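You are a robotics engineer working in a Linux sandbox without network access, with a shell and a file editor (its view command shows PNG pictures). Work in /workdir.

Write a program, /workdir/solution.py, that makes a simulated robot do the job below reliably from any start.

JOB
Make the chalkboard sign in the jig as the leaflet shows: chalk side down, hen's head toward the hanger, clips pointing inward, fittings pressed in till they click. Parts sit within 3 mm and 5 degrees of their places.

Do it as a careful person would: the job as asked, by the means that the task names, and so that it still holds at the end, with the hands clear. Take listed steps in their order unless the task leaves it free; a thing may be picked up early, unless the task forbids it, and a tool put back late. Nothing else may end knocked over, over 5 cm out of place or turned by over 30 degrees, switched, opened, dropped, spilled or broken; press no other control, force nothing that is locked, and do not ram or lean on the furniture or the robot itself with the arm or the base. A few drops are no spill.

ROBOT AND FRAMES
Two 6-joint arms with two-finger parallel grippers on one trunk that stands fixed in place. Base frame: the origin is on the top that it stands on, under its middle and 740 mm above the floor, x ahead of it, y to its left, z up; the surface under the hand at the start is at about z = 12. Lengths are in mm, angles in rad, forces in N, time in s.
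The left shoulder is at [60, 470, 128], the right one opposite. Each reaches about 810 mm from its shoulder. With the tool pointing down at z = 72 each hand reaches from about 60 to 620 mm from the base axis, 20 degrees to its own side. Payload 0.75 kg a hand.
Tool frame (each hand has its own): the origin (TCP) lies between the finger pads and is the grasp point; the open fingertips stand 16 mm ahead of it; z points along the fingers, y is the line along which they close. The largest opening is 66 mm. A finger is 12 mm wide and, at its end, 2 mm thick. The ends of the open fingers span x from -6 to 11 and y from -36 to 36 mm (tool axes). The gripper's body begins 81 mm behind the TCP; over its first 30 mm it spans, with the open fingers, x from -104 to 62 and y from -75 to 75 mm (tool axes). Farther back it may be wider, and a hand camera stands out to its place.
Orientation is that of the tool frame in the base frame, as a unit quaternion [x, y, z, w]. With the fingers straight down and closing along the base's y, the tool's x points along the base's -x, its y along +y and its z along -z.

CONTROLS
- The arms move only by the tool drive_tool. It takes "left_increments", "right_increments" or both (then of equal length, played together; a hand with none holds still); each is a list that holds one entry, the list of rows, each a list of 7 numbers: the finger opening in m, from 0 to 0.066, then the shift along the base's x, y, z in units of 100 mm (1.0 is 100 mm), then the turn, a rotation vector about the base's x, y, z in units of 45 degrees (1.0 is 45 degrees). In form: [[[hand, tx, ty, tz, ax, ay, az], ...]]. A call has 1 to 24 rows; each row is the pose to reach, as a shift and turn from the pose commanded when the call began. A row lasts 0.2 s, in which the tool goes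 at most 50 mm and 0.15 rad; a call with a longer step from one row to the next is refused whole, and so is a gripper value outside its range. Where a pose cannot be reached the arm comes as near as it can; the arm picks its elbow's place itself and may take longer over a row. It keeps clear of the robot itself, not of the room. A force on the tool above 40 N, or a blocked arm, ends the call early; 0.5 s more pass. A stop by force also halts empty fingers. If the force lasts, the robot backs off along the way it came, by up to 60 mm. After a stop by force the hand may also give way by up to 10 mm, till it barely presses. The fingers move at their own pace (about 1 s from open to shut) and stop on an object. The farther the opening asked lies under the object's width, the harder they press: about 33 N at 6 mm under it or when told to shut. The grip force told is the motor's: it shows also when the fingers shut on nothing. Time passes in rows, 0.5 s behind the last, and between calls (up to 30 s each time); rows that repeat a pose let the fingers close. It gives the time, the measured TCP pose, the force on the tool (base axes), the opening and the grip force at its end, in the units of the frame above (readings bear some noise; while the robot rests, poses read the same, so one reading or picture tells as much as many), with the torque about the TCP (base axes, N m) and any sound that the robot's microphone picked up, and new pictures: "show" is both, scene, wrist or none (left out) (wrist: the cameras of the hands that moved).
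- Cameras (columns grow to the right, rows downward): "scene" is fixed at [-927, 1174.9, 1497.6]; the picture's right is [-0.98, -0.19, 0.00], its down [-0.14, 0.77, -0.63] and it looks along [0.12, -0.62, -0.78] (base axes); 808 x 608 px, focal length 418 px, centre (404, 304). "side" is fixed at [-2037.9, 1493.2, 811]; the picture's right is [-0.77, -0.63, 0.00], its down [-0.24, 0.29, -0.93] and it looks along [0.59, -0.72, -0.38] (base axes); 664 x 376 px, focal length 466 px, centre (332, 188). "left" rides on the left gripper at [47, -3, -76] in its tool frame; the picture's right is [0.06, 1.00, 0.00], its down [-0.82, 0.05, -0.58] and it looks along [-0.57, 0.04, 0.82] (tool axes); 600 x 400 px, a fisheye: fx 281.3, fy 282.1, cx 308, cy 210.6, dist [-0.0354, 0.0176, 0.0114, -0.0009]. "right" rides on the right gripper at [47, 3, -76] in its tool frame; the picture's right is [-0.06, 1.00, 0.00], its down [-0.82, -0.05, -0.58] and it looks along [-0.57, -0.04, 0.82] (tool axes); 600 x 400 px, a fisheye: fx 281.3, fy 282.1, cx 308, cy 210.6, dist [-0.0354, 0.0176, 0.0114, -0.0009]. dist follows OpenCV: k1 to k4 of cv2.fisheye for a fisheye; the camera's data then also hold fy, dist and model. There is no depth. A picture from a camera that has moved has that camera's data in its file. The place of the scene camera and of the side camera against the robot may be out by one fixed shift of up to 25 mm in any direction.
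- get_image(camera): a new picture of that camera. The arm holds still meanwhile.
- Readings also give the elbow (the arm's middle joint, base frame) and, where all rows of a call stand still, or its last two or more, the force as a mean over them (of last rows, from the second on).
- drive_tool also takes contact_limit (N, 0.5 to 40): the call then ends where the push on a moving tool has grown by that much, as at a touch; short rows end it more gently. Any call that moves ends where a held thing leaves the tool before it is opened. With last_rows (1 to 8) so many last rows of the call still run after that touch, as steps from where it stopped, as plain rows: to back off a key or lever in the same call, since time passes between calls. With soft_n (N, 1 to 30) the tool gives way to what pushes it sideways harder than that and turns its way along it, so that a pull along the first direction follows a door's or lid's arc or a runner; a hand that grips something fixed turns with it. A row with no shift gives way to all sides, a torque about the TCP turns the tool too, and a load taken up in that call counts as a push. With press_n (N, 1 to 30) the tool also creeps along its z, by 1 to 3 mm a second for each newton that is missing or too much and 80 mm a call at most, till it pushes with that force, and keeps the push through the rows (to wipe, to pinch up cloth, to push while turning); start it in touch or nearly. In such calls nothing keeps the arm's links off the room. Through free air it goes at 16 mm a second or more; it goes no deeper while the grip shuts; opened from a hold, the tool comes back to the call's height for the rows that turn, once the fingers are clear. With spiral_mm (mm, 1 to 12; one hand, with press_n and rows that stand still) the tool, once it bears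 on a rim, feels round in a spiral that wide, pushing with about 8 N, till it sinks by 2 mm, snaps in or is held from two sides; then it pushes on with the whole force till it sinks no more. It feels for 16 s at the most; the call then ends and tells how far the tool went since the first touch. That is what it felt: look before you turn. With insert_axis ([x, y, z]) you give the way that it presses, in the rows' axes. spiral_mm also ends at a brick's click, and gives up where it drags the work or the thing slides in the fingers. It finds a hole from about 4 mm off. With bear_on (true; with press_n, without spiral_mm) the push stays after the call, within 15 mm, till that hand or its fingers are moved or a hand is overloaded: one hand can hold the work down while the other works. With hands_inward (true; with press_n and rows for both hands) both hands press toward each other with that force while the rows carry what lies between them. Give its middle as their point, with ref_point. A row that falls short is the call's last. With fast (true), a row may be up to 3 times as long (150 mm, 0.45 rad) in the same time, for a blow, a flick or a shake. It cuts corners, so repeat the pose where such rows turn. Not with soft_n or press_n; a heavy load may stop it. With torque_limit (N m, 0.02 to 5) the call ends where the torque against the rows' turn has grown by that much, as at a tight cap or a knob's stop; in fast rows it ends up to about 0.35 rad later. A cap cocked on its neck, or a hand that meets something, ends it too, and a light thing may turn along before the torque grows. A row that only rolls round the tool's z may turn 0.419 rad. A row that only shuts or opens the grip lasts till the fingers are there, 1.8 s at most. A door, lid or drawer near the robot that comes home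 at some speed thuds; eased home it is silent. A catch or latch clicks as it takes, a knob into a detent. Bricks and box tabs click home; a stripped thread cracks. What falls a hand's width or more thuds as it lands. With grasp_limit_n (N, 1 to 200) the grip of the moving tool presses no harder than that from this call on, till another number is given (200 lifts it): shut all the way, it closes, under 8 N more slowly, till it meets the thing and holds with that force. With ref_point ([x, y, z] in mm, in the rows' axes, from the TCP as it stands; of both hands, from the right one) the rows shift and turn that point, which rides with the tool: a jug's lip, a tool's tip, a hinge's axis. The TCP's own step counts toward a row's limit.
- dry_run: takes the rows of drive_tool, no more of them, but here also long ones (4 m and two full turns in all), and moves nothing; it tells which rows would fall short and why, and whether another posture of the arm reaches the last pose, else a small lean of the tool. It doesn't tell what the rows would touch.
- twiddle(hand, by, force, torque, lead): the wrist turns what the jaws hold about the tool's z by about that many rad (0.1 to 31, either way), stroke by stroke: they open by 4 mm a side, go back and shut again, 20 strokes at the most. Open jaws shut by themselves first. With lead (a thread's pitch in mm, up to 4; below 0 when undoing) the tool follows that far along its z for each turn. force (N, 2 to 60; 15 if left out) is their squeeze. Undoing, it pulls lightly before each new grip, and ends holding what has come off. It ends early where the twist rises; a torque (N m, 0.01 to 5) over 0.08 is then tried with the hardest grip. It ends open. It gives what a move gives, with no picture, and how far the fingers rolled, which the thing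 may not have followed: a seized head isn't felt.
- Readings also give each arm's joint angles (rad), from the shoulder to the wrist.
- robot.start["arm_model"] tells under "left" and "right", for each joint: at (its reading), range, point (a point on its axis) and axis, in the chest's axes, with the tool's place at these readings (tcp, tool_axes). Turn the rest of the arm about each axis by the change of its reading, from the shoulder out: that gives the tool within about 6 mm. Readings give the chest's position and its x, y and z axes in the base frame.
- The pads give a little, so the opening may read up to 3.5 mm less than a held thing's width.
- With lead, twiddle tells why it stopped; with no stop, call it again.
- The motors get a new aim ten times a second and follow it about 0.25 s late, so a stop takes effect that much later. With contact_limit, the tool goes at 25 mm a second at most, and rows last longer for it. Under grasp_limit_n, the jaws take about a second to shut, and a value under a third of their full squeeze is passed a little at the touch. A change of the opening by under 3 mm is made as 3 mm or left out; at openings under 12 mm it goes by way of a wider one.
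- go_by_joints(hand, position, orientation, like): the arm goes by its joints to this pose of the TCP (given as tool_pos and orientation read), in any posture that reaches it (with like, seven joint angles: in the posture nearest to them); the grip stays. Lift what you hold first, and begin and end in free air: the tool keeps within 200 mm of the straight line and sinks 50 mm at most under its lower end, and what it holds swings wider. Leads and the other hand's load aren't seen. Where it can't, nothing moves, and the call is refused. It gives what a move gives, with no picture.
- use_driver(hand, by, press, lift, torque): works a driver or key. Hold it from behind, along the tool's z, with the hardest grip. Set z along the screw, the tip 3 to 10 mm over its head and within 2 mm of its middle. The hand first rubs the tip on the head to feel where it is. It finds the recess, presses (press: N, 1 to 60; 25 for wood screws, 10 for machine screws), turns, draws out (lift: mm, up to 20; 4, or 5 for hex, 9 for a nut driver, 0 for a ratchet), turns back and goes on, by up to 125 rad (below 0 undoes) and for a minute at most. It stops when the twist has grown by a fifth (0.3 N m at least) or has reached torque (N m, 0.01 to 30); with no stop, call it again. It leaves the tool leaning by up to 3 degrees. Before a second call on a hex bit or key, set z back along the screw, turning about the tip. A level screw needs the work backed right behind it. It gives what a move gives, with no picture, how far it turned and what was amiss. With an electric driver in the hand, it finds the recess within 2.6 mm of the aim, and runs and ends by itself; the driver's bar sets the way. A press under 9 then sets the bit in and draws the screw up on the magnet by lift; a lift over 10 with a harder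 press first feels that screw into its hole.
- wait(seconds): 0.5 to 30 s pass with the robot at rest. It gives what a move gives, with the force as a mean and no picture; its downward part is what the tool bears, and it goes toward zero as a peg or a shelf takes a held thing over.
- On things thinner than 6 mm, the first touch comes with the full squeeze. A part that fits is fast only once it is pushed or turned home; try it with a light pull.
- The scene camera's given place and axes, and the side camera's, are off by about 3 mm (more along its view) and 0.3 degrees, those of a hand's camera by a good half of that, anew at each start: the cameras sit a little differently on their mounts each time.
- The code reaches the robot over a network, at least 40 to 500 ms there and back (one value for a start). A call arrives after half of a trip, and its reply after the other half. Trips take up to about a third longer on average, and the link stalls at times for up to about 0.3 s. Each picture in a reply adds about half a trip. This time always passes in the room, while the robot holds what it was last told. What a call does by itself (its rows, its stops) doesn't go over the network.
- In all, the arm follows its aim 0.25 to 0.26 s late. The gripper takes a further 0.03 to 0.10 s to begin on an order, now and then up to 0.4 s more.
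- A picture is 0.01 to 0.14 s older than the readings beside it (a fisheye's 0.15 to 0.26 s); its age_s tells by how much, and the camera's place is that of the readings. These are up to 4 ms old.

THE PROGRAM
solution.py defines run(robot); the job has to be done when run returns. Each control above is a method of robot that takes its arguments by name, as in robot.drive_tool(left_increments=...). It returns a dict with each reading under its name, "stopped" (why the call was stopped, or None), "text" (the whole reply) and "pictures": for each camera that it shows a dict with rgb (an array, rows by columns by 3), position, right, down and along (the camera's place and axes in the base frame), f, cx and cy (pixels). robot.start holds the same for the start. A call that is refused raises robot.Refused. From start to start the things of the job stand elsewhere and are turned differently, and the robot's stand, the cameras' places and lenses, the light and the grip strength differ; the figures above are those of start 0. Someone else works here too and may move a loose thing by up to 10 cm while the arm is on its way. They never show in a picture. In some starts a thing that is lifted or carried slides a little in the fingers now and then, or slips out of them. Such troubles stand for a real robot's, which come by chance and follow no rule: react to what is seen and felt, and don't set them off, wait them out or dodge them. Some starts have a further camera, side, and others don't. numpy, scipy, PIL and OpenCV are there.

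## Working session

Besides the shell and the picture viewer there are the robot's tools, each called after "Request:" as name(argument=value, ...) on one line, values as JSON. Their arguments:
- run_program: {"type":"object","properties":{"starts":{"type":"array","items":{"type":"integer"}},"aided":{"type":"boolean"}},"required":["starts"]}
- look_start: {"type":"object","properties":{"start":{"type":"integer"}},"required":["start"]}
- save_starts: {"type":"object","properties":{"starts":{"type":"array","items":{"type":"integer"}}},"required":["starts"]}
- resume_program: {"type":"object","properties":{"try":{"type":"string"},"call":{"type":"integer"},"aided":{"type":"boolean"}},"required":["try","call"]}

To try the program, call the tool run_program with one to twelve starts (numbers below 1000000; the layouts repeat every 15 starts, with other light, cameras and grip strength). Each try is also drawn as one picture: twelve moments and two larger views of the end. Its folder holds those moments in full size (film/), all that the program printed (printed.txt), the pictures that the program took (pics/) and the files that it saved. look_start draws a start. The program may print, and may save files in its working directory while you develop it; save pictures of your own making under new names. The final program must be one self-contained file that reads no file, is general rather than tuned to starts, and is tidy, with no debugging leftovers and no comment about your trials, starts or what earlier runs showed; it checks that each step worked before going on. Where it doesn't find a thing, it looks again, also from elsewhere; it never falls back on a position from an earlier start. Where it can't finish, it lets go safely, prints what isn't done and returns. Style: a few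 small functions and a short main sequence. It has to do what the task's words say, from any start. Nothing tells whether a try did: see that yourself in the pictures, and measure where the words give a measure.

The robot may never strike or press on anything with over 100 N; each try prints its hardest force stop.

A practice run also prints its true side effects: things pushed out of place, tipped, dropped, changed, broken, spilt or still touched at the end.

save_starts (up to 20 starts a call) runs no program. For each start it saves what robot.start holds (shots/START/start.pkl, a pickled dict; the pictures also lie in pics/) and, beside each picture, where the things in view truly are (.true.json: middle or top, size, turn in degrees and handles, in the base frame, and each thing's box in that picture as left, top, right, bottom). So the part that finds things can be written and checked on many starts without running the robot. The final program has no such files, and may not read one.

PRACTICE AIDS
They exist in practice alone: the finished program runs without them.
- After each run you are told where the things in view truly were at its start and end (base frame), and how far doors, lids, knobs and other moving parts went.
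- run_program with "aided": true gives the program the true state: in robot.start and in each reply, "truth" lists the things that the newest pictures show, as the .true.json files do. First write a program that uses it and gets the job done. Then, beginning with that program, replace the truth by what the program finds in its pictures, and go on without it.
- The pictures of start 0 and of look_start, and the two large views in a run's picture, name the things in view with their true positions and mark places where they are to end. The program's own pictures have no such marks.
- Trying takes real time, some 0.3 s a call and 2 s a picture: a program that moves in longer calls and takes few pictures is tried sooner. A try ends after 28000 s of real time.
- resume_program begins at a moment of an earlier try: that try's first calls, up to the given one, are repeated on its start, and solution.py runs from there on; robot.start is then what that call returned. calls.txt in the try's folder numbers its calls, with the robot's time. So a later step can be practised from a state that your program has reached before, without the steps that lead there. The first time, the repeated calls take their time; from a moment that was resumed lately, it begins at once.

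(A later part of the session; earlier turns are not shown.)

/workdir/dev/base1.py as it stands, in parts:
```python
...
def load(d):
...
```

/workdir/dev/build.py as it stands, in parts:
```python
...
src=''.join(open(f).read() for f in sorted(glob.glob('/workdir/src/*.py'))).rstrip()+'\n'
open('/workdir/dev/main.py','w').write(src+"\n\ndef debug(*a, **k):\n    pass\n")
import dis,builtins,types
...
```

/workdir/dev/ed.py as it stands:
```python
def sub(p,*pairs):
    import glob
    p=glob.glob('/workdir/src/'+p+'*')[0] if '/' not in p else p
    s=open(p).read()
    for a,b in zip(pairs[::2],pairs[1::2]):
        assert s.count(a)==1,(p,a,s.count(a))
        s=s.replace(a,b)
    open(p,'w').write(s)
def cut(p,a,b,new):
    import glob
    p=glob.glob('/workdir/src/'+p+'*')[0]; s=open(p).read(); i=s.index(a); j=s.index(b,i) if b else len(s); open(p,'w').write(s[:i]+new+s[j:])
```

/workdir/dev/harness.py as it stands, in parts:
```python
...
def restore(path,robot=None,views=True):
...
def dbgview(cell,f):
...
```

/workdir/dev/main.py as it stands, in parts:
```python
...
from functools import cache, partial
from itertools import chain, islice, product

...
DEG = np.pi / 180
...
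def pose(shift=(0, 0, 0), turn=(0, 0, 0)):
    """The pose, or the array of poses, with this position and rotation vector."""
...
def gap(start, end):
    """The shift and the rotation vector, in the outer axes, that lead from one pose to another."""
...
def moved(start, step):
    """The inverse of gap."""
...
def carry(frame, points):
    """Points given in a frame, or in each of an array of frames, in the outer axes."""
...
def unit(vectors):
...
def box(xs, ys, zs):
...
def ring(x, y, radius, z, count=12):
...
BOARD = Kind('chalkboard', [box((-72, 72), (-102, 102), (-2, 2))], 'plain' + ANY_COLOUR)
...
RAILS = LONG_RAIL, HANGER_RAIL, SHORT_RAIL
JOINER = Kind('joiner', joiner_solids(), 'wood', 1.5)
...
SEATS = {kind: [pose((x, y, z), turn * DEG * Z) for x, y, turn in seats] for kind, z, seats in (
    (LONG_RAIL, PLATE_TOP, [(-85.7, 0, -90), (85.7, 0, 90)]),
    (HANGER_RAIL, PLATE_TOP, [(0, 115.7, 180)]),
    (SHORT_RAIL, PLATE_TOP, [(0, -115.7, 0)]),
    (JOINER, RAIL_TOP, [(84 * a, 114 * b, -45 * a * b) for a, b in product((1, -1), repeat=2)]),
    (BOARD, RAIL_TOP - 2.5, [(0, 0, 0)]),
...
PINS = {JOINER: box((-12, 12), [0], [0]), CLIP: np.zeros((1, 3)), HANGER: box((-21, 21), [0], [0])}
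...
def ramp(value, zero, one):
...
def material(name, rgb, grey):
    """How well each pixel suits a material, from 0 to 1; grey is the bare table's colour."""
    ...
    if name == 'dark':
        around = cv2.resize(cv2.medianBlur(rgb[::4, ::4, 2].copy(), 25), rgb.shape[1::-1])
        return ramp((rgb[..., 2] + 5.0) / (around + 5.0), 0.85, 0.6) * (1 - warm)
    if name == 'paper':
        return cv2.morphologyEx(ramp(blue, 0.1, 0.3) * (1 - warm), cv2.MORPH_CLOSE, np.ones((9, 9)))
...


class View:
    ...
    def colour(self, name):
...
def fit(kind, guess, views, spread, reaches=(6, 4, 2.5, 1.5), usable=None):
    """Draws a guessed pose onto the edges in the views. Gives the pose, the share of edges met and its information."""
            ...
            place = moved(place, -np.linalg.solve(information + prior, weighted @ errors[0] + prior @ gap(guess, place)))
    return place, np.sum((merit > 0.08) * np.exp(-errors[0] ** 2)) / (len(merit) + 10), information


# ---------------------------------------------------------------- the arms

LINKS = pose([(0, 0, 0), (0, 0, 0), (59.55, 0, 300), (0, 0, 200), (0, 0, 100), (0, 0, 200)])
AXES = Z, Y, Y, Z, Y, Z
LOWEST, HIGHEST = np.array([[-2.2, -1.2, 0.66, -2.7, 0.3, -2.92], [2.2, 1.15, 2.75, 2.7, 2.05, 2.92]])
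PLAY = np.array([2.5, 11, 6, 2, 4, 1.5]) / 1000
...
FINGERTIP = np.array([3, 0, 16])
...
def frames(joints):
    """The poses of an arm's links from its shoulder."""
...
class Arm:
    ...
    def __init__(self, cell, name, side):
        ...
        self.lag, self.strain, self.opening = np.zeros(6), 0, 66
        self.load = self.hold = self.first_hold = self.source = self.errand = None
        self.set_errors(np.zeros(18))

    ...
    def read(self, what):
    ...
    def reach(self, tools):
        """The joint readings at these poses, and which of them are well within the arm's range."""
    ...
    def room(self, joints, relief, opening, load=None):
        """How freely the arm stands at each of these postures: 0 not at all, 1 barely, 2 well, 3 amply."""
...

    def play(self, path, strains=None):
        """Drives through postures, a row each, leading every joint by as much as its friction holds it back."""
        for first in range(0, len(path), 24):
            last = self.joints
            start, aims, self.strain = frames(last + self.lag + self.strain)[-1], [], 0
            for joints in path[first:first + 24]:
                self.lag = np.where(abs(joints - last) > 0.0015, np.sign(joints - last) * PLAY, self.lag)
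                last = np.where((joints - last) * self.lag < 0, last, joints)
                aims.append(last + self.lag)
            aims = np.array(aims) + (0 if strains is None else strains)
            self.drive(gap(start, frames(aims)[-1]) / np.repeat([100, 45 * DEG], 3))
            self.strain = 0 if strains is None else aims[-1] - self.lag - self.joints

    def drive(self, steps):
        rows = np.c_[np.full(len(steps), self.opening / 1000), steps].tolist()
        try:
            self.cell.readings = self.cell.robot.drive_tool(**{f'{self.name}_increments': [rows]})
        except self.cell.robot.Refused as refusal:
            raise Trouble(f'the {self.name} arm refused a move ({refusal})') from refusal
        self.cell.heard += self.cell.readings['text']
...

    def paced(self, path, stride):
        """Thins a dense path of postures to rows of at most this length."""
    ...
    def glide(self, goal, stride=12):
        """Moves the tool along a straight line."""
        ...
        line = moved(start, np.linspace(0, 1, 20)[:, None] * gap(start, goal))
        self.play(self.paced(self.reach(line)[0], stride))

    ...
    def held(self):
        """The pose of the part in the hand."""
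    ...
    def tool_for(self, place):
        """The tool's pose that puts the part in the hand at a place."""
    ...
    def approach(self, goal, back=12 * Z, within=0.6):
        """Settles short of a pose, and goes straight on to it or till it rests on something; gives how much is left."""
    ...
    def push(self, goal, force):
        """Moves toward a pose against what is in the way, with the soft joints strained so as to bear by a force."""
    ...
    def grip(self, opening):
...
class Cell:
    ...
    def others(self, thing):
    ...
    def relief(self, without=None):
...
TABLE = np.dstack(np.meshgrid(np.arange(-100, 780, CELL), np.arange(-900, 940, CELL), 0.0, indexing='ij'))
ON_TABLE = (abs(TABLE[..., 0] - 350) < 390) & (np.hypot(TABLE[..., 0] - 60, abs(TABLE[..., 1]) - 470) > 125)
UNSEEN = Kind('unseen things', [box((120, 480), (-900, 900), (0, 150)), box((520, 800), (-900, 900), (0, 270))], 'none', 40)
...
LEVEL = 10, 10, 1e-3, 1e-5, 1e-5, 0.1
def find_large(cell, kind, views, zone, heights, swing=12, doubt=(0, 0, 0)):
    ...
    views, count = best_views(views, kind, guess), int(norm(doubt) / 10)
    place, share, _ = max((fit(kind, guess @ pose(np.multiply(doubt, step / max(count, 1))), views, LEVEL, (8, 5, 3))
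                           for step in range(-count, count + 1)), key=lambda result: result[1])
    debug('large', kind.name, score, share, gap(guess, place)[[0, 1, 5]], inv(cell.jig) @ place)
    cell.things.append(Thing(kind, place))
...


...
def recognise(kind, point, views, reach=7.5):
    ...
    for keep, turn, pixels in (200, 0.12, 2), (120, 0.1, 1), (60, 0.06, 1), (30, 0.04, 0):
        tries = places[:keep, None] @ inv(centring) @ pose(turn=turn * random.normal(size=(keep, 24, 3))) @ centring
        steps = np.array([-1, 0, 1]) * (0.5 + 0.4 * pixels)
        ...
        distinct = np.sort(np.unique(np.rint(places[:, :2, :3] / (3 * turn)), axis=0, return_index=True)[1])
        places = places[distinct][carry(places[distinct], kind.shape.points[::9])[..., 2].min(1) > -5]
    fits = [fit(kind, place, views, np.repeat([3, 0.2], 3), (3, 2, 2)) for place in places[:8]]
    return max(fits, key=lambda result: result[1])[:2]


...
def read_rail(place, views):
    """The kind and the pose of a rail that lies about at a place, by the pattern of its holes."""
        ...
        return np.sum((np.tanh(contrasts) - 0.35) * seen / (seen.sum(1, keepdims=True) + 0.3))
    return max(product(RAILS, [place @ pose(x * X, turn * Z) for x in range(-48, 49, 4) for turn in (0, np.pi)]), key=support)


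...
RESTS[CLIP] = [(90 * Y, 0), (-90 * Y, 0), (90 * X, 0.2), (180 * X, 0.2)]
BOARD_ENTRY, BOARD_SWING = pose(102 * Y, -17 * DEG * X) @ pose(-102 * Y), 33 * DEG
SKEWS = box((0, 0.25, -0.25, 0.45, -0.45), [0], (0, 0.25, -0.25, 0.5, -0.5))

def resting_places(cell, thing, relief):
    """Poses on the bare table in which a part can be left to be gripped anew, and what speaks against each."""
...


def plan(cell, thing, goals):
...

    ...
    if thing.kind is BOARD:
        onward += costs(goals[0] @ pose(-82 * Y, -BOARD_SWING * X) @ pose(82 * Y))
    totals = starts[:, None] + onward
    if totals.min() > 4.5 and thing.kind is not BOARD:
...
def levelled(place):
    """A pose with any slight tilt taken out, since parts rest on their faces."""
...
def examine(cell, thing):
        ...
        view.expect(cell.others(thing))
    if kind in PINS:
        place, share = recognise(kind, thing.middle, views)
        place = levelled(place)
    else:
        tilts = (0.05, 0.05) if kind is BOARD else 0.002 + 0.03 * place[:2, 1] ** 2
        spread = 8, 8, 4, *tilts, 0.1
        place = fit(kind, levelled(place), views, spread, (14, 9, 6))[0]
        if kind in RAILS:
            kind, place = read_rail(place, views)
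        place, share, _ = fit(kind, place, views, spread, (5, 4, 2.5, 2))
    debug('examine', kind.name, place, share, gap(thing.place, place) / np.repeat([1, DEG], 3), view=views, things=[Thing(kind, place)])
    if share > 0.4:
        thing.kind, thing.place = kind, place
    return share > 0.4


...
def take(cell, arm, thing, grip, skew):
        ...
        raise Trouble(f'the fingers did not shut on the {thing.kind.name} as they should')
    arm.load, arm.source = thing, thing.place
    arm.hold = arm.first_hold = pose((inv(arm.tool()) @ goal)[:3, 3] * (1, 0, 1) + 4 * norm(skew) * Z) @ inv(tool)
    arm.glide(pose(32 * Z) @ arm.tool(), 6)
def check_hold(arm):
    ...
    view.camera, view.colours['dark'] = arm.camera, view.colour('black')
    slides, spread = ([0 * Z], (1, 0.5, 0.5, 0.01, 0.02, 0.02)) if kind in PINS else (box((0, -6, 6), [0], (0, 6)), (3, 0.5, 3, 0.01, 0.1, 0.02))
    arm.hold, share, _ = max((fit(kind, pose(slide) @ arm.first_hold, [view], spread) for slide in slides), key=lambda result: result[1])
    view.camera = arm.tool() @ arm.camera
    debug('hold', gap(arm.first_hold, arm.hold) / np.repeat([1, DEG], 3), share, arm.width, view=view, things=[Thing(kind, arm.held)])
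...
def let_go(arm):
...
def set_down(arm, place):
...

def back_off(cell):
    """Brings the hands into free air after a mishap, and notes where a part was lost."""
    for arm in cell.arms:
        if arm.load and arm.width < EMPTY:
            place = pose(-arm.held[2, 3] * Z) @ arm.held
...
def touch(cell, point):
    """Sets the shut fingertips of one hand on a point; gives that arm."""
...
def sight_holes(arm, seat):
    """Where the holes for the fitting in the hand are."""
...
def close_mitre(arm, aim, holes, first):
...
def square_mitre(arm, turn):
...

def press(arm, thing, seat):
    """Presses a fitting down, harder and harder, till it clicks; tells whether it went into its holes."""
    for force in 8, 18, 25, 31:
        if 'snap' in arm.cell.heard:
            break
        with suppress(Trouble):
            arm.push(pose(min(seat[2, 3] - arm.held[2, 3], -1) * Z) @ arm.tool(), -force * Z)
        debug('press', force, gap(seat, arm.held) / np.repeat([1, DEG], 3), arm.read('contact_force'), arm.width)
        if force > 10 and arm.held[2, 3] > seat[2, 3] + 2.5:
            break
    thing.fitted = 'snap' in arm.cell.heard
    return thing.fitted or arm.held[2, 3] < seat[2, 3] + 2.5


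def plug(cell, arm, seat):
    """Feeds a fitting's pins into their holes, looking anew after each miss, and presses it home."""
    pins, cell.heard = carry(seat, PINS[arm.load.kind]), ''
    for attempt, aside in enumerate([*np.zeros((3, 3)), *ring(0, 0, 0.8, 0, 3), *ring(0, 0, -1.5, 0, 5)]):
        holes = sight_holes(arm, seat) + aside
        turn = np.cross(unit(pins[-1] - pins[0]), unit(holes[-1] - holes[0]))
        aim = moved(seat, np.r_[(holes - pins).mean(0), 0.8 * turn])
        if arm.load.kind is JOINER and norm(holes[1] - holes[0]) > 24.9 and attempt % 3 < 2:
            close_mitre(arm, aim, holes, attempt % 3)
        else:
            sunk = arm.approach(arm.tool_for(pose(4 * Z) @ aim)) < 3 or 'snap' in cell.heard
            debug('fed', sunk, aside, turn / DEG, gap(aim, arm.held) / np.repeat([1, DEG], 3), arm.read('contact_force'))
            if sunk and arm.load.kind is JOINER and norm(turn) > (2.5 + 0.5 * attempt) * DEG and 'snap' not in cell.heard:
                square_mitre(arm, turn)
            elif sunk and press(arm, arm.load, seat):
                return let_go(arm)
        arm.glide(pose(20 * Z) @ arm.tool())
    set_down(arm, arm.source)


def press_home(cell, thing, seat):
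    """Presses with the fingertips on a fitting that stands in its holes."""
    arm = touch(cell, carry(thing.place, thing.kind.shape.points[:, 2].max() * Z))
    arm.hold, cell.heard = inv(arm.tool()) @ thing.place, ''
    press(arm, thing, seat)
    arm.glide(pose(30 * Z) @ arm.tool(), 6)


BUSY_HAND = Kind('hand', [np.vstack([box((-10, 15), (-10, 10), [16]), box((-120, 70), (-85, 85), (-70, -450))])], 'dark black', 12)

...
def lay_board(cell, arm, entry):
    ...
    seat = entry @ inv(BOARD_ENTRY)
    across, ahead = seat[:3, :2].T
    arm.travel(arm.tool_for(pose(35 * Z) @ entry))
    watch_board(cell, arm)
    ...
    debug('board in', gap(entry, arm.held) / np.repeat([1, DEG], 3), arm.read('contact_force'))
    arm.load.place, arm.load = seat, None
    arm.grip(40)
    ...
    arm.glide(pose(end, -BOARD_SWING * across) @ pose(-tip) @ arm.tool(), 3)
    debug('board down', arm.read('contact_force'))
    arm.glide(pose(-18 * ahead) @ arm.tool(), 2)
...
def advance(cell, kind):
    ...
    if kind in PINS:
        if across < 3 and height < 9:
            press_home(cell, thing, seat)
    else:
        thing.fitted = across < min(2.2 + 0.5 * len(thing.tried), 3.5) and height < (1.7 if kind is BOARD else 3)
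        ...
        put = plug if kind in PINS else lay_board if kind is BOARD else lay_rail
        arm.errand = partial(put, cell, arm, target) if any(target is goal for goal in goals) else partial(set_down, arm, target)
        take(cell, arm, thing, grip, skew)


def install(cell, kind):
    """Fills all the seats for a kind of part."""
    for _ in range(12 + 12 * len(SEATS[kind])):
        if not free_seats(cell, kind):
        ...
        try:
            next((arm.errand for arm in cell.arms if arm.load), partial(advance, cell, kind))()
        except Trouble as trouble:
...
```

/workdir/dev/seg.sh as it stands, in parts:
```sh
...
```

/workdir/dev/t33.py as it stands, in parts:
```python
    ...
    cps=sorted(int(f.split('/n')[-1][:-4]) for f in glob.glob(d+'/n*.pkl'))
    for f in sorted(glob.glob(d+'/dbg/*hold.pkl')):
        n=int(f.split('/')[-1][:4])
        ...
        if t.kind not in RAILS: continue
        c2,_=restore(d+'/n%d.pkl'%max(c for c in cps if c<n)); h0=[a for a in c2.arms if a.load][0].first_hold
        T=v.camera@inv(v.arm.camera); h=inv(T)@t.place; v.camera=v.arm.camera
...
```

View /workdir/v/a.png

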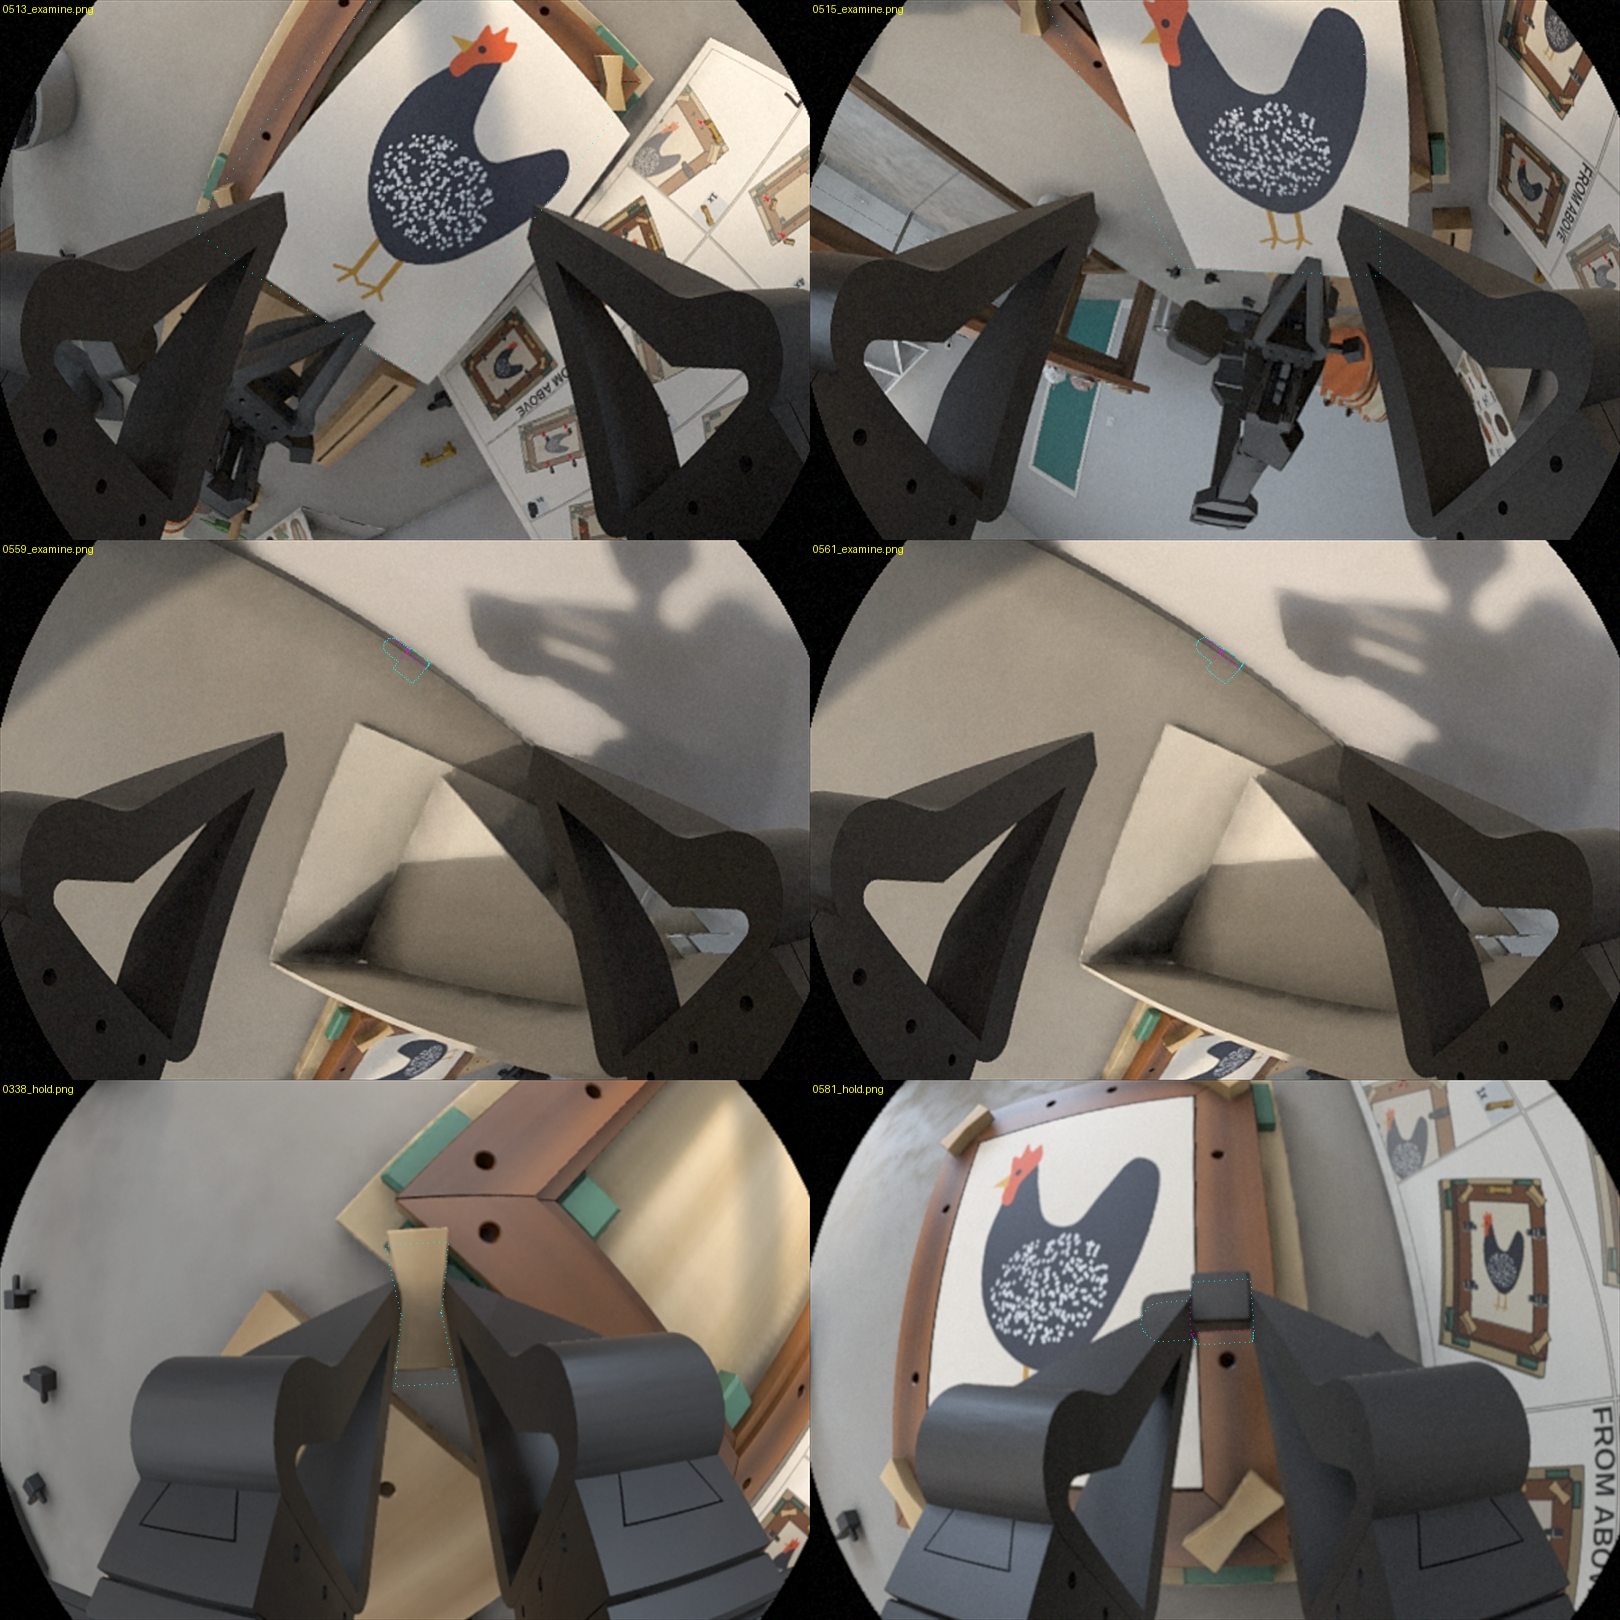

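```bash
cd /workdir && dev/seg.sh 032_start22 120 210 | grep -v "settle\|approach"; grep -h " holes " runs/032*/dbg.txt runs/031_start1*/dbg.txt | python3 -c "
import sys,re
c=[[float(x) for x in re.findall(r'\[([^\]]*)\]',l)[-1].split()] for l in sys.stdin]
print(len(c),sorted(round(min(x),2) for x in c if max(x)>.35)[:10],sum(max(x)<.35 for x in c))"; cat > dev/t37.py <<'EOF'
from harness import *
u=np.repeat([1,DEG],3); ims=[]
for d in sorted(glob.glob('runs/'+sys.argv[1])):
    cell,_=restore(sorted(glob.glob(d+'/n*.pkl'))[0]); seen={}
    cps=sorted(int(f.split('/n')[-1][:-4]) for f in glob.glob(d+'/n*.pkl'))
    for f in sorted(glob.glob(d+'/dbg/*hold.pkl')):
        n=int(f.split('/')[-1][:4]); cp=max(c for c in cps if c<n)
        if d.endswith('24') and n>690: break
        seen[cp]=seen.get(cp,0)+1
        if seen[cp]>3: continue
        v,(t,)=dbgview(cell,f)
        if t.kind not in PINS: continue
        c2,_=restore(d+'/n%d.pkl'%cp); a=[a for a in c2.arms if a.load][0]; h0=a.first_hold
        T=v.camera@inv(v.arm.camera); v.camera=v.arm.camera; v.colours['dark']=v.colour('black')
        g0=unit(-(a.source@inv(h0))[2,:3]*(1,0,1)); g1=unit(-T[2,:3]*(1,0,1))
        sp=(1,.5,.5,.01,.02,.02)
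        p0,s0,_=fit(t.kind,h0,[v],sp)
        p,s,_=max((fit(t.kind,moved(h0,np.r_[sl,0,r,0]),[v],sp) for sl in box(range(-6,7,3),[0],range(-3,10,3)) for r in (-.15,0,.15)),key=lambda r:r[1])
        p2,s2,_=max((fit(t.kind,pose(k*g)@h0,[v],sp) for g in (g0,g1) for k in range(-4,11,2)),key=lambda r:r[1])
        if s>s0+.08 or s0<.3:
            print(d[-2:],n,t.kind.name,'%.2f'%s0,gap(h0,p0)[[0,2]],'| %.2f'%s,(gap(h0,p)/u)[[0,2,4]],'| %.2f'%s2,(gap(h0,p2)/u)[[0,2,4]],'g',g0[::2],g1[::2])
EOF
python3 dev/t37.py '032*'
```

```text
[123 ] examine long rail <[342.5 370.7 0. ] [-84.5 -0.1 -0.1]> 0.82 [-0.06 -0.4 0.05 -0.15 0.09 -0.02]
[123 ] misfit 623.68 -11.58
[123 ] plan long rail 1.74 1.60 0 1 0 37.80 0.00 lean (9.86 10.00) [0. 0. 0.] <[433.9 30.1 12. ] [90.2 0. 0. ]>
[126 ] take [-0.49 2.64 -0.01 0. -0. -0.09] 0.12
[126 ] TROUBLE the long rail is not where it was
[134 ] examine short rail <[344. 402.4 -0.3] [-84.4 0.2 0. ]> 0.77 [ 1.56 31.75 -0.34 0.32 -0.1 0.11]
[140 ] examine short rail <[245.4 316.4 -1.1] [80.3 0.2 -0.1]> 0.80 [ 0.37 -0.33 -1.05 -0.26 -0.1 0.03]
[146 ] examine hanger rail <[453.4 380.9 -1.3] [-63.7 -0.1 -0. ]> 0.88 [ 0.63 0.34 -1.25 -0.06 0. 0.1 ]
[201 ] large long rail 0.70 0.79 [ 1.21 -3.37 -0.01] <[ -5.9 402.8 -0. ] [-84.7 -0. 0. ]>
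[208 ] examine long rail <[341.6 432.8 -1. ] [-84.5 -0.2 -0. ]> 0.85 [ 0.38 0.19 -0.99 -0.18 0.02 0.05]
[208 ] misfit 684.53 -12.56
[208 ] plan long rail 2.14 2.00 0 1 0 37.80 0.00 lean (9.82 10.00) [0. 0. 0.] <[433.9 30.1 12. ] [90.2 0. 0. ]>
20 345 joiner 0.47 [0.29 0.08] | 0.56 [-2.2   5.67  0.62] | 0.56 [-1.39  3.87  0.26] g [-0.09  1.  ] [-0.07  1.  ]
21 256 joiner 0.19 [1.42 0.13] | 0.37 [ 2.7  -2.93 -8.63] | 0.33 [-1.49  9.91 -0.05] g [-0.2   0.98] [0.35 0.94]
21 305 joiner 0.61 [-0.85  0.01] | 0.79 [-2.13  3.02  0.68] | 0.80 [-2.37  3.63  1.03] g [-0.09  1.  ] [-0.09  1.  ]
21 312 joiner 0.60 [-0.88  0.13] | 0.80 [-1.98  2.71  0.94] | 0.80 [-2.36  3.58  1.26] g [-0.09  1.  ] [-0.09  1.  ]
21 338 joiner 0.17 [0.16 0.04] | 0.67 [ 3.55  3.05 -0.08] | 0.23 [-3.8   9.16 -0.1 ] g [-0.42  0.91] [-0.42  0.91]
21 347 joiner 0.14 [0.15 0.04] | 0.66 [ 3.45  3.04 -0.1 ] | 0.19 [-3.8   9.14 -0.16] g [-0.42  0.91] [-0.43  0.9 ]
21 356 joiner 0.09 [0.13 0.03] | 0.69 [ 3.31 -0.01 -8.59] | 0.37 [-2.61  9.36 -0.35] g [-0.42  0.91] [-0.43  0.9 ]
21 596 clip 0.66 [-0.11  0.14] | 0.75 [-1.38  2.88 -0.37] | 0.75 [-1.85  3.79 -0.11] g [-0.17  0.98] [-0.17  0.98]
21 620 clip 0.40 [-0.65  0.04] | 0.66 [-1.72  2.86  0.47] | 0.66 [-1.94  3.18  0.09] g [0.77 0.64] [-0.64  0.77]
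21 645 clip 0.47 [ 0.06 -0.01] | 0.60 [-4.41  8.82 -8.75] | 0.51 [-0.05 -3.9  -0.  ] g [-0.16  0.99] [0.17 0.98]
21 668 clip 0.32 [0.53 0.13] | 0.66 [-2.74  5.98 -0.48] | 0.65 [-2.93  6.16 -0.76] g [0.71 0.71] [-0.67  0.74]
21 690 clip 0.53 [0.52 0.16] | 0.61 [-0.51  3.15 -0.45] | 0.63 [-0.04  2.12 -0.65] g [-0.09  1.  ] [-0.1  1. ]
21 712 clip 0.39 [-0.05  0.05] | 0.63 [-1.41  3.17 -0.31] | 0.63 [-1.4   3.19 -0.27] g [0.77 0.64] [-0.64  0.77]
22 347 joiner 0.58 [-0.13  0.15] | 0.69 [-1.24  2.72  0.88] | 0.69 [-1.64  3.61  1.14] g [-0.  1.] [0.01 1.  ]
22 355 joiner 0.59 [-0.09  0.18] | 0.71 [-1.2   2.67  1.03] | 0.69 [-0.83  1.87  0.64] g [-0.  1.] [0.01 1.  ]
22 362 joiner 0.59 [-0.08  0.17] | 0.69 [-1.2   2.7   0.86] | 0.67 [-0.83  1.88  0.53] g [-0.  1.] [0. 1.]
22 385 joiner 0.12 [0.31 0.1 ] | 0.64 [-0.19  8.99 -1.16] | 0.37 [2.13 2.37 0.57] g [-0.57  0.82] [0.82 0.57]
22 409 joiner 0.57 [-0.86 -0.02] | 0.74 [-2.79  3.2   0.06] | 0.77 [-3.48  4.4  -0.13] g [0.71 0.71] [-0.7   0.72]
22 439 joiner 0.37 [0.74 0.11] | 0.55 [-0.13  2.93  8.81] | 0.47 [ 1.72 -1.78 -0.01] g [-0.34  0.94] [-0.33  0.94]
23 236 joiner 0.57 [-0.15 -0.06] | 0.70 [ 1.12 -2.83 -0.17] | 0.71 [ 1.5  -3.49  0.2 ] g [-0.5   0.87] [-0.48  0.88]
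23 572 clip 0.37 [-0.4  -0.01] | 0.55 [-2.32  3.13 -0.25] | 0.62 [-2.93  4.44 -0.55] g [0.71 0.71] [-0.7   0.72]
23 619 clip 0.40 [0.21 0.16] | 0.70 [-1.09  2.91  0.03] | 0.69 [-2.05  4.46 -0.64] g [0.71 0.71] [-0.7   0.71]
23 666 clip 0.54 [-0.98  0.01] | 0.63 [-2.37  2.67  0.18] | 0.61 [-2.63  3.01 -0.22] g [0.77 0.64] [-0.64  0.77]
23 701 clip 0.44 [-0.65  0.07] | 0.65 [-2.17  3.11 -0.07] | 0.65 [-2.17  3.14 -0.03] g [0.77 0.64] [-0.63  0.77]
23 726 hanger 0.31 [-0.06  0.01] | 0.45 [-1.4  -0.18 -8.33] | 0.32 [-1.08  1.84  0.14] g [-0.17  0.98] [-0.18  0.98]
24 293 joiner 0.48 [0.3 0.3] | 0.68 [-0.63  2.74 -0.09] | 0.68 [-0.38  2.11 -0.18] g [0.01 1.  ] [0.02 1.  ]
24 304 joiner 0.53 [0.3  0.27] | 0.62 [-0.62  2.73  0.34] | 0.63 [-0.37  2.11  0.07] g [0.01 1.  ] [-0.01  1.  ]
24 378 joiner 0.37 [1.52 0.28] | 0.69 [-0.7   6.12 -0.32] | 0.74 [ 0.06  4.23 -0.71] g [0. 1.] [-0.  1.]
24 482 clip 0.40 [-0.31 -0.05] | 0.65 [ 0.61 -2.96 -0.21] | 0.61 [ 0.89 -3.2   0.35] g [0.77 0.64] [-0.64  0.77]
24 493 clip 0.40 [-0.3  -0.07] | 0.63 [ 0.58 -3.11 -0.44] | 0.63 [ 0.86 -3.45  0.05] g [0.77 0.64] [-0.61  0.79]
24 505 clip 0.43 [-0.26 -0.07] | 0.65 [ 0.63 -3.08 -0.39] | 0.64 [ 0.9  -3.42  0.11] g [0.77 0.64] [-0.61  0.79]
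24 552 clip 0.52 [0.19 0.17] | 0.69 [-2.86  6.    0.  ] | 0.64 [-1.42  3.65 -0.07] g [0.26 0.97] [0.27 0.96]
24 575 clip 0.31 [-0.52 -0.06] | 0.70 [-3.89  5.87  0.18] | 0.70 [-3.83  5.53 -0.16] g [0.64 0.77] [-0.76  0.66]
24 620 clip 0.44 [0.12 0.07] | 0.63 [-0.87  3.02  0.69] | 0.61 [-1.09  3.32  0.31] g [0.77 0.64] [-0.65  0.76]
24 669 clip 0.42 [-0.37  0.03] | 0.62 [-2.14  3.09 -0.2 ] | 0.63 [-2.13  3.1  -0.17] g [0.77 0.64] [-0.64  0.77]
24 674 clip 0.50 [-0.28 -0.03] | 0.60 [-2.85  8.98  8.35] | 0.57 [-2.16  3.13 -0.06] g [0.77 0.64] [-0.64  0.77]
24 679 clip 0.49 [-0.28 -0.02] | 0.60 [-2.84  8.99  8.35] | 0.58 [-3.02  4.65 -0.27] g [0.77 0.64] [-0.65  0.76]
24 684 clip 0.40 [-0.34  0.01] | 0.58 [-2.15  3.1  -0.12] | 0.58 [-2.15  3.11 -0.1 ] g [0.77 0.64] [-0.64  0.77]
24 689 clip 0.35 [-0.31 -0.01] | 0.46 [-1.83  2.75  0.14] | 0.50 [-1.28  1.59  0.24] g [0.77 0.64] [-0.64  0.77]
25 581 clip 0.13 [0.17 0.04] | 0.63 [-0.79  8.86  0.19] | 0.49 [1.96 3.96 0.38] g [0.71 0.71] [-0.71  0.71]
25 589 clip 0.11 [0.14 0.03] | 0.63 [-0.8   8.85  0.16] | 0.48 [2.5  2.8  0.26] g [0.71 0.71] [-0.71  0.7 ]
25 599 clip 0.11 [0.21 0.04] | 0.63 [-0.75  8.85  0.23] | 0.48 [2.46 2.82 0.21] g [0.71 0.71] [-0.7   0.71]
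25 697 clip 0.36 [-0.26  0.01] | 0.61 [-1.81  3.19 -0.1 ] | 0.60 [-2.57  4.48 -0.28] g [0.71 0.71] [-0.7   0.71]
25 748 clip 0.42 [0.14 0.03] | 0.70 [-3.21  5.94  0.1 ] | 0.68 [-3.38  6.04 -0.21] g [0.71 0.71] [-0.69  0.72]
25 771 clip 0.20 [0.03 0.02] | 0.38 [3.06 0.02 8.6 ] | 0.33 [ 0.92  3.81 -0.01] g [0.26 0.97] [0.28 0.96]
25 793 clip 0.57 [-0.2  0.1] | 0.66 [-1.55  2.76  0.02] | 0.67 [-1.01  1.66  0.27] g [0.77 0.64] [-0.62  0.78]
25 839 clip 0.26 [0.29 0.06] | 0.60 [-2.16  6.06 -0.34] | 0.59 [-1.76  5.22 -0.13] g [0.82 0.57] [-0.55  0.84]
25 846 clip 0.36 [0.33 0.12] | 0.63 [-0.8   2.95  0.34] | 0.62 [-1.89  5.01 -0.63] g [0.82 0.57] [-0.58  0.82]
25 881 hanger 0.55 [0.14 0.08] | 0.64 [ 1.22 -0.33 -8.39] | 0.59 [-1.03  3.36  0.24] g [-0.57  0.82] [-0.58  0.82]Traceback (most recent call last):
  File "<string>", line 3, in <module>
    c=[[float(x) for x in re.findall(r'\[([^\]]*)\]',l)[-1].split()] for l in sys.stdin]
        ~~~~~^^^
ValueError: could not convert string to float: '364s/72'
```

```bash
cd /workdir && cat > /tmp/e1.py <<'EOF'
import sys; sys.path.insert(0,'/workdir/dev')
from ed import *
cut('e_','    def play(','    def drive(','''    def play(self, path, strains=None):
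        """Drives through postures, a row each, leading every joint by as much as its friction holds it back."""
        last, aims = self.joints, []
        rows, self.strain = [frames(last + self.lag + self.strain)[-1]], 0
        for joints in path:
            self.lag = np.where(abs(joints - last) > 0.0015, np.sign(joints - last) * PLAY, self.lag)
            last = np.where((joints - last) * self.lag < 0, last, joints)
            aims.append(last + self.lag)
        aims = np.array(aims) + (0 if strains is None else strains)
        for tool in frames(aims)[-1]:
            step = gap(rows[-1], tool)
            count = int(max(norm(step[:3]) / 45, norm(step[3:]) / 0.14)) + 1
            rows += list(moved(rows[-1], np.outer(np.arange(1, count + 1) / count, step)))
        for first in range(1, len(rows), 24):
            self.drive(gap(rows[first - 1], np.array(rows[first:first + 24])) / np.repeat([100, 45 * DEG], 3))
        if strains is not None:
            self.strain = aims[-1] - self.lag - self.joints

''')
sub('e_',"self.play(self.paced(self.reach(line)[0], stride))","self.play(self.paced(np.unwrap(self.reach(line)[0], axis=0), stride))",
"-2.7, 0.3, -2.92], [2.2, 1.15, 2.75, 2.7, 2.05","-2.85, 0.3, -2.92], [2.2, 1.15, 2.75, 2.85, 2.05")
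sub('d_',"""        around = cv2.resize(cv2.medianBlur(rgb[::4, ::4, 2].copy(), 25), rgb.shape[1::-1])
        return ramp((rgb[..., 2] + 5.0) / (around + 5.0), 0.85, 0.6) * (1 - warm)
""","""        around = cv2.resize(cv2.medianBlur(rgb[::4, ::4].copy(), 25), rgb.shape[1::-1])
        ratios = (rgb + np.float32(5)) / (around + np.float32(5))
        return ramp(np.where(material('red', around, grey) > 0.5, ratios[..., 0], ratios[..., 2]), 0.85, 0.6) * (1 - warm)
""")
sub('f_',"(abs(TABLE[..., 0] - 350) < 390)","(abs(TABLE[..., 0] - 325) < 360)")
sub('g_',"random.normal(size=(keep, 24, 3))","random.normal(size=(len(places[:keep]), 24, 3))",
"        places = places[distinct][carry(places[distinct], kind.shape.points[::9])[..., 2].min(1) > -5]\n",
"        lowest = carry(places[distinct], kind.shape.points[::9])[..., 2].min(1)\n        places = places[distinct][lowest >= min(-5, lowest.max())]\n",
"range(-48, 49, 4)","range(-108, 109, 4)")
sub('h_',"BOARD_ENTRY, BOARD_SWING = pose(102 * Y, -17 * DEG * X) @ pose(-102 * Y), 33 * DEG","BOARD_ENTRY = pose(102 * Y, -17 * DEG * X) @ pose(-102 * Y)",
"""        onward += costs(goals[0] @ pose(-82 * Y, -BOARD_SWING * X) @ pose(82 * Y))
""","""        for side, grip in np.argwhere(np.isfinite(starts + onward).reshape(2, -1)):
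            onward[0, side * len(tools) + grip] += finger_ramp(cell.arms[side], goals[0] @ tools[grip], goals[0], relief)[1]
""",
"def resting_places(",'''def finger_ramp(arm, tool, entry, relief):
    """The pose in which the finger under the board is a steep ramp down to its seat, and what speaks against it."""
    seat = entry @ inv(BOARD_ENTRY)
    tip = min(carry(tool, FINGERTIP + box([0], (-20, 20), [0])), key=lambda point: point[2])
    end = carry(seat, np.array([carry(inv(seat), tip)[0], -92, 7]))
    easings = box((0, 5, 10), (-12, 0, 12), range(-24, 25, 8)) * DEG
    tools = pose(end, (easings - 33 * DEG * X) @ seat[:3, :3].T) @ pose(-tip) @ tool
    joints, good = arm.reach(tools)
    change = norm(joints - arm.reach(tool)[0], axis=1)
    blocked = (arm.room(joints, relief, 40) == 0) | (abs(joints[:, 5]) > HIGHEST[5]) | (change > 3.4)
    costs = 0.3 * change + 2 * norm(easings * (2, 1, 1), axis=1) + 0.4 * ~good + 2 * blocked
    return tools[costs.argmin()], costs.min()


def resting_places(''')
sub('i_',"""        tilts = (0.05, 0.05) if kind is BOARD else 0.002 + 0.03 * place[:2, 1] ** 2
        spread = 8, 8, 4, *tilts, 0.1
        place = fit(kind, levelled(place), views, spread, (14, 9, 6))[0]
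        if kind in RAILS:
            kind, place = read_rail(place, views)
        place, share, _ = fit(kind, place, views, spread, (5, 4, 2.5, 2))
""","""        spread = 8, 8, 4, *(0.002 + 0.03 * place[:2, 1] ** 2), 0.1
        kind, place = read_rail(fit(kind, levelled(place), views, spread, (14, 9, 6))[0], views)
        place, share, _ = fit(kind, place, views, spread, (5, 4, 2.5, 2))
""",
"""        place = levelled(place)
    else:
""","""        place = levelled(place)
    elif kind is BOARD:
        guesses = [place @ pose((x, y, 0), turn * Z) for x, y, turn in box((0, -22, 22), (0, -15, 15), (0, -0.15, 0.15))]
        place, share = best_fit(kind, guesses, views, (8, 8, 4, 0.05, 0.05, 0.1), (14, 9, 6, 4, 2.5, 2))
    else:
""",
"""    if share > 0.4:
        thing.kind, thing.place = kind, place
    return share > 0.4
""","""    if share < 0.4 or any(other.kind is kind and norm(gap(other.place, place)[:3]) < 8 for other in cell.others(thing)):
        return False
    thing.kind, thing.place = kind, place
    return True
""")
cut('i_','    slides, spread = ','    view.camera = arm.tool() @ arm.camera',"""    if kind in PINS:
        slides, spread = box((0, -2.5, 2.5, -5, 5), [0], [0]), (1, 0.5, 0.5, 0.01, 0.02, 0.02)
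    else:
        slides, spread = box((0, -6, 6), [0], (0, 6)), (3, 0.5, 3, 0.01, 0.1, 0.02)
    arm.hold, share = best_fit(kind, pose(slides) @ arm.first_hold, [view], spread)
""")
sub('d_',"""    return place, np.sum((merit > 0.08) * np.exp(-errors[0] ** 2)) / (len(merit) + 10), information
""","""    return place, np.sum((merit > 0.08) * np.exp(-errors[0] ** 2)) / (len(merit) + 10), information


def best_fit(kind, guesses, *settings):
    return max((fit(kind, guess, *settings)[:2] for guess in guesses), key=lambda result: result[1])
""")
sub('f_',"""    place, share, _ = max((fit(kind, guess @ pose(np.multiply(doubt, step / max(count, 1))), views, LEVEL, (8, 5, 3))
                           for step in range(-count, count + 1)), key=lambda result: result[1])
""","""    shifts = np.outer(np.linspace(-1, 1, 2 * count + 1), doubt)
    place, share = best_fit(kind, guess @ pose(shifts), views, LEVEL, (8, 5, 3))
""")
sub('g_',"""    fits = [fit(kind, place, views, np.repeat([3, 0.2], 3), (3, 2, 2)) for place in places[:8]]
    return max(fits, key=lambda result: result[1])[:2]
""","""    return best_fit(kind, places[:8], views, np.repeat([3, 0.2], 3), (3, 2, 2))
""")
sub('i_',"""def back_off(cell):
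    \"\"\"Brings the hands into free air after a mishap, and notes where a part was lost.\"\"\"
    for arm in cell.arms:
""","""def clicked(cell, thing):
    \"\"\"Whether a fitting has been heard to click home.\"\"\"
    thing.fitted, cell.heard = thing.fitted or 'snap' in cell.heard, ''
    return thing.fitted


def back_off(cell):
    \"\"\"Brings the hands into free air after a mishap, and notes where a part was lost.\"\"\"
    for arm in cell.arms:
        if arm.load and arm.load.kind in PINS and clicked(cell, arm.load):
            let_go(arm)
""",
"    arm.load, arm.source = thing, thing.place\n","    arm.load, arm.source, cell.heard = thing, thing.place, ''\n")
cut('j_','def press(','BUSY_HAND =','''def press(arm, thing, seat):
    """Presses a fitting down, harder and harder, till it clicks; tells whether it went into its holes."""
    for force in 8, 17, 24:
        if clicked(arm.cell, thing) or (force > 20 and arm.held[2, 3] > seat[2, 3] + 2.5):
            break
        with suppress(Trouble):
            arm.push(pose(min(seat[2, 3] - arm.held[2, 3], -1) * Z) @ arm.tool(), -force * Z)
        debug('press', force, gap(seat, arm.held) / np.repeat([1, DEG], 3), arm.read('contact_force'), arm.width)
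    return clicked(arm.cell, thing) or arm.held[2, 3] < seat[2, 3] + 2.5


def feed(arm, seat, holes, attempt):
    """Lowers a fitting's pins into holes; tells whether it stands in them, ready to be pressed."""
    pins, joining = carry(seat, PINS[arm.load.kind]), arm.load.kind is JOINER
    turn = np.cross(unit(pins[-1] - pins[0]), unit(holes[-1] - holes[0]))
    aim = moved(seat, np.r_[(holes - pins).mean(0), 0.8 * turn])
    if joining and norm(holes[1] - holes[0]) > 24.9 and attempt % 3 < 2:
        close_mitre(arm, aim, holes, attempt % 3)
        return False
    sunk = arm.approach(arm.tool_for(pose(4 * Z) @ aim)) < 3
    debug('fed', sunk, turn / DEG, gap(aim, arm.held) / np.repeat([1, DEG], 3), arm.read('contact_force'))
    if joining and sunk and norm(turn) > (2.5 + 0.5 * attempt) * DEG and not clicked(arm.cell, arm.load):
        square_mitre(arm, turn)
        return False
    return sunk


def plug(cell, arm, seat):
    """Plugs the fitting in the hand in, looking anew after each miss. One that has slid in the fingers is put back."""
    thing = arm.load
    for attempt, aside in enumerate([*np.zeros((3, 3)), *ring(0, 0, 0.8, 0, 3), *ring(0, 0, -1.5, 0, 5)]):
        holes = sight_holes(arm, seat) + aside
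        if norm(gap(arm.first_hold, arm.hold)[:3]) > 1.5 + 0.2 * len(thing.tried):
            break
        if (feed(arm, seat, holes, attempt) and press(arm, thing, seat)) or clicked(cell, thing):
            let_go(arm)
            return press_home(cell, thing, seat)
        arm.glide(pose(20 * Z) @ arm.tool())
    set_down(arm, arm.source)


def press_home(cell, thing, seat):
    """Presses with the fingertips on a fitting that stands in its holes but has not clicked."""
    if not clicked(cell, thing):
        arm = touch(cell, carry(seat, thing.kind.shape.points[:, 2].max() * Z))
        arm.hold = inv(arm.tool()) @ seat
        press(arm, thing, seat)
        arm.glide(pose(30 * Z) @ arm.tool(), 6)


''')
cut('j_',"    arm.load.place, arm.load = seat, None","    debug('board down'","""    relief = cell.relief(arm.load)
    arm.load.place, arm.load = seat, None
    arm.grip(40)
    arm.glide(finger_ramp(arm, arm.tool(), entry, relief)[0], 3)
""")
sub('j_',"    across, ahead = seat[:3, :2].T\n","    ahead = seat[:3, 1]\n",
"""        if across < 3 and height < 9:
            press_home(cell, thing, seat)
""","""        thing.fitted = across < 3 and clicked(cell, thing)
""",
"        arm.errand = partial(put, cell, arm, target) if any(target is goal for goal in goals) else partial(set_down, arm, target)\n",
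"""        errand = partial(put, cell, arm, target) if any(target is goal for goal in goals) else partial(set_down, arm, target)
        arm.errands = chain([errand] * (9 if kind is BOARD else 3), repeat(partial(set_down, arm, thing.place)))
""",
"next((arm.errand for arm in cell.arms if arm.load), partial(advance, cell, kind))()","next((next(arm.errands) for arm in cell.arms if arm.load), partial(advance, cell, kind))()",
"range(12 + 12 * len(SEATS[kind]))","range(24 + 12 * len(SEATS[kind]))")
sub('e_',"self.errand = None","self.errands = None")
sub('a_',"import chain, islice, product","import chain, islice, product, repeat")
EOF
python3 /tmp/e1.py && python3 dev/build.py; python3 -V; python3 -c "
import pickle,itertools
print(pickle.dumps(itertools.chain([1],itertools.repeat(2))))"
```

```text
Python 3.13.15
b'\x80\x04\x95\\\x00\x00\x00\x00\x00\x00\x00\x8c\titertools\x94\x8c\x05chain\x94\x93\x94)R\x94\x8c\x08builtins\x94\x8c\x04iter\x94\x93\x94]\x94K\x01a\x8c\titertools\x94\x8c\x06repeat\x94\x93\x94K\x02\x85\x94R\x94\x86\x94\x85\x94R\x94K\x00b\x85\x94b.'<string>:3: DeprecationWarning: Pickle, copy, and deepcopy support will be removed from itertools in Python 3.14.
```

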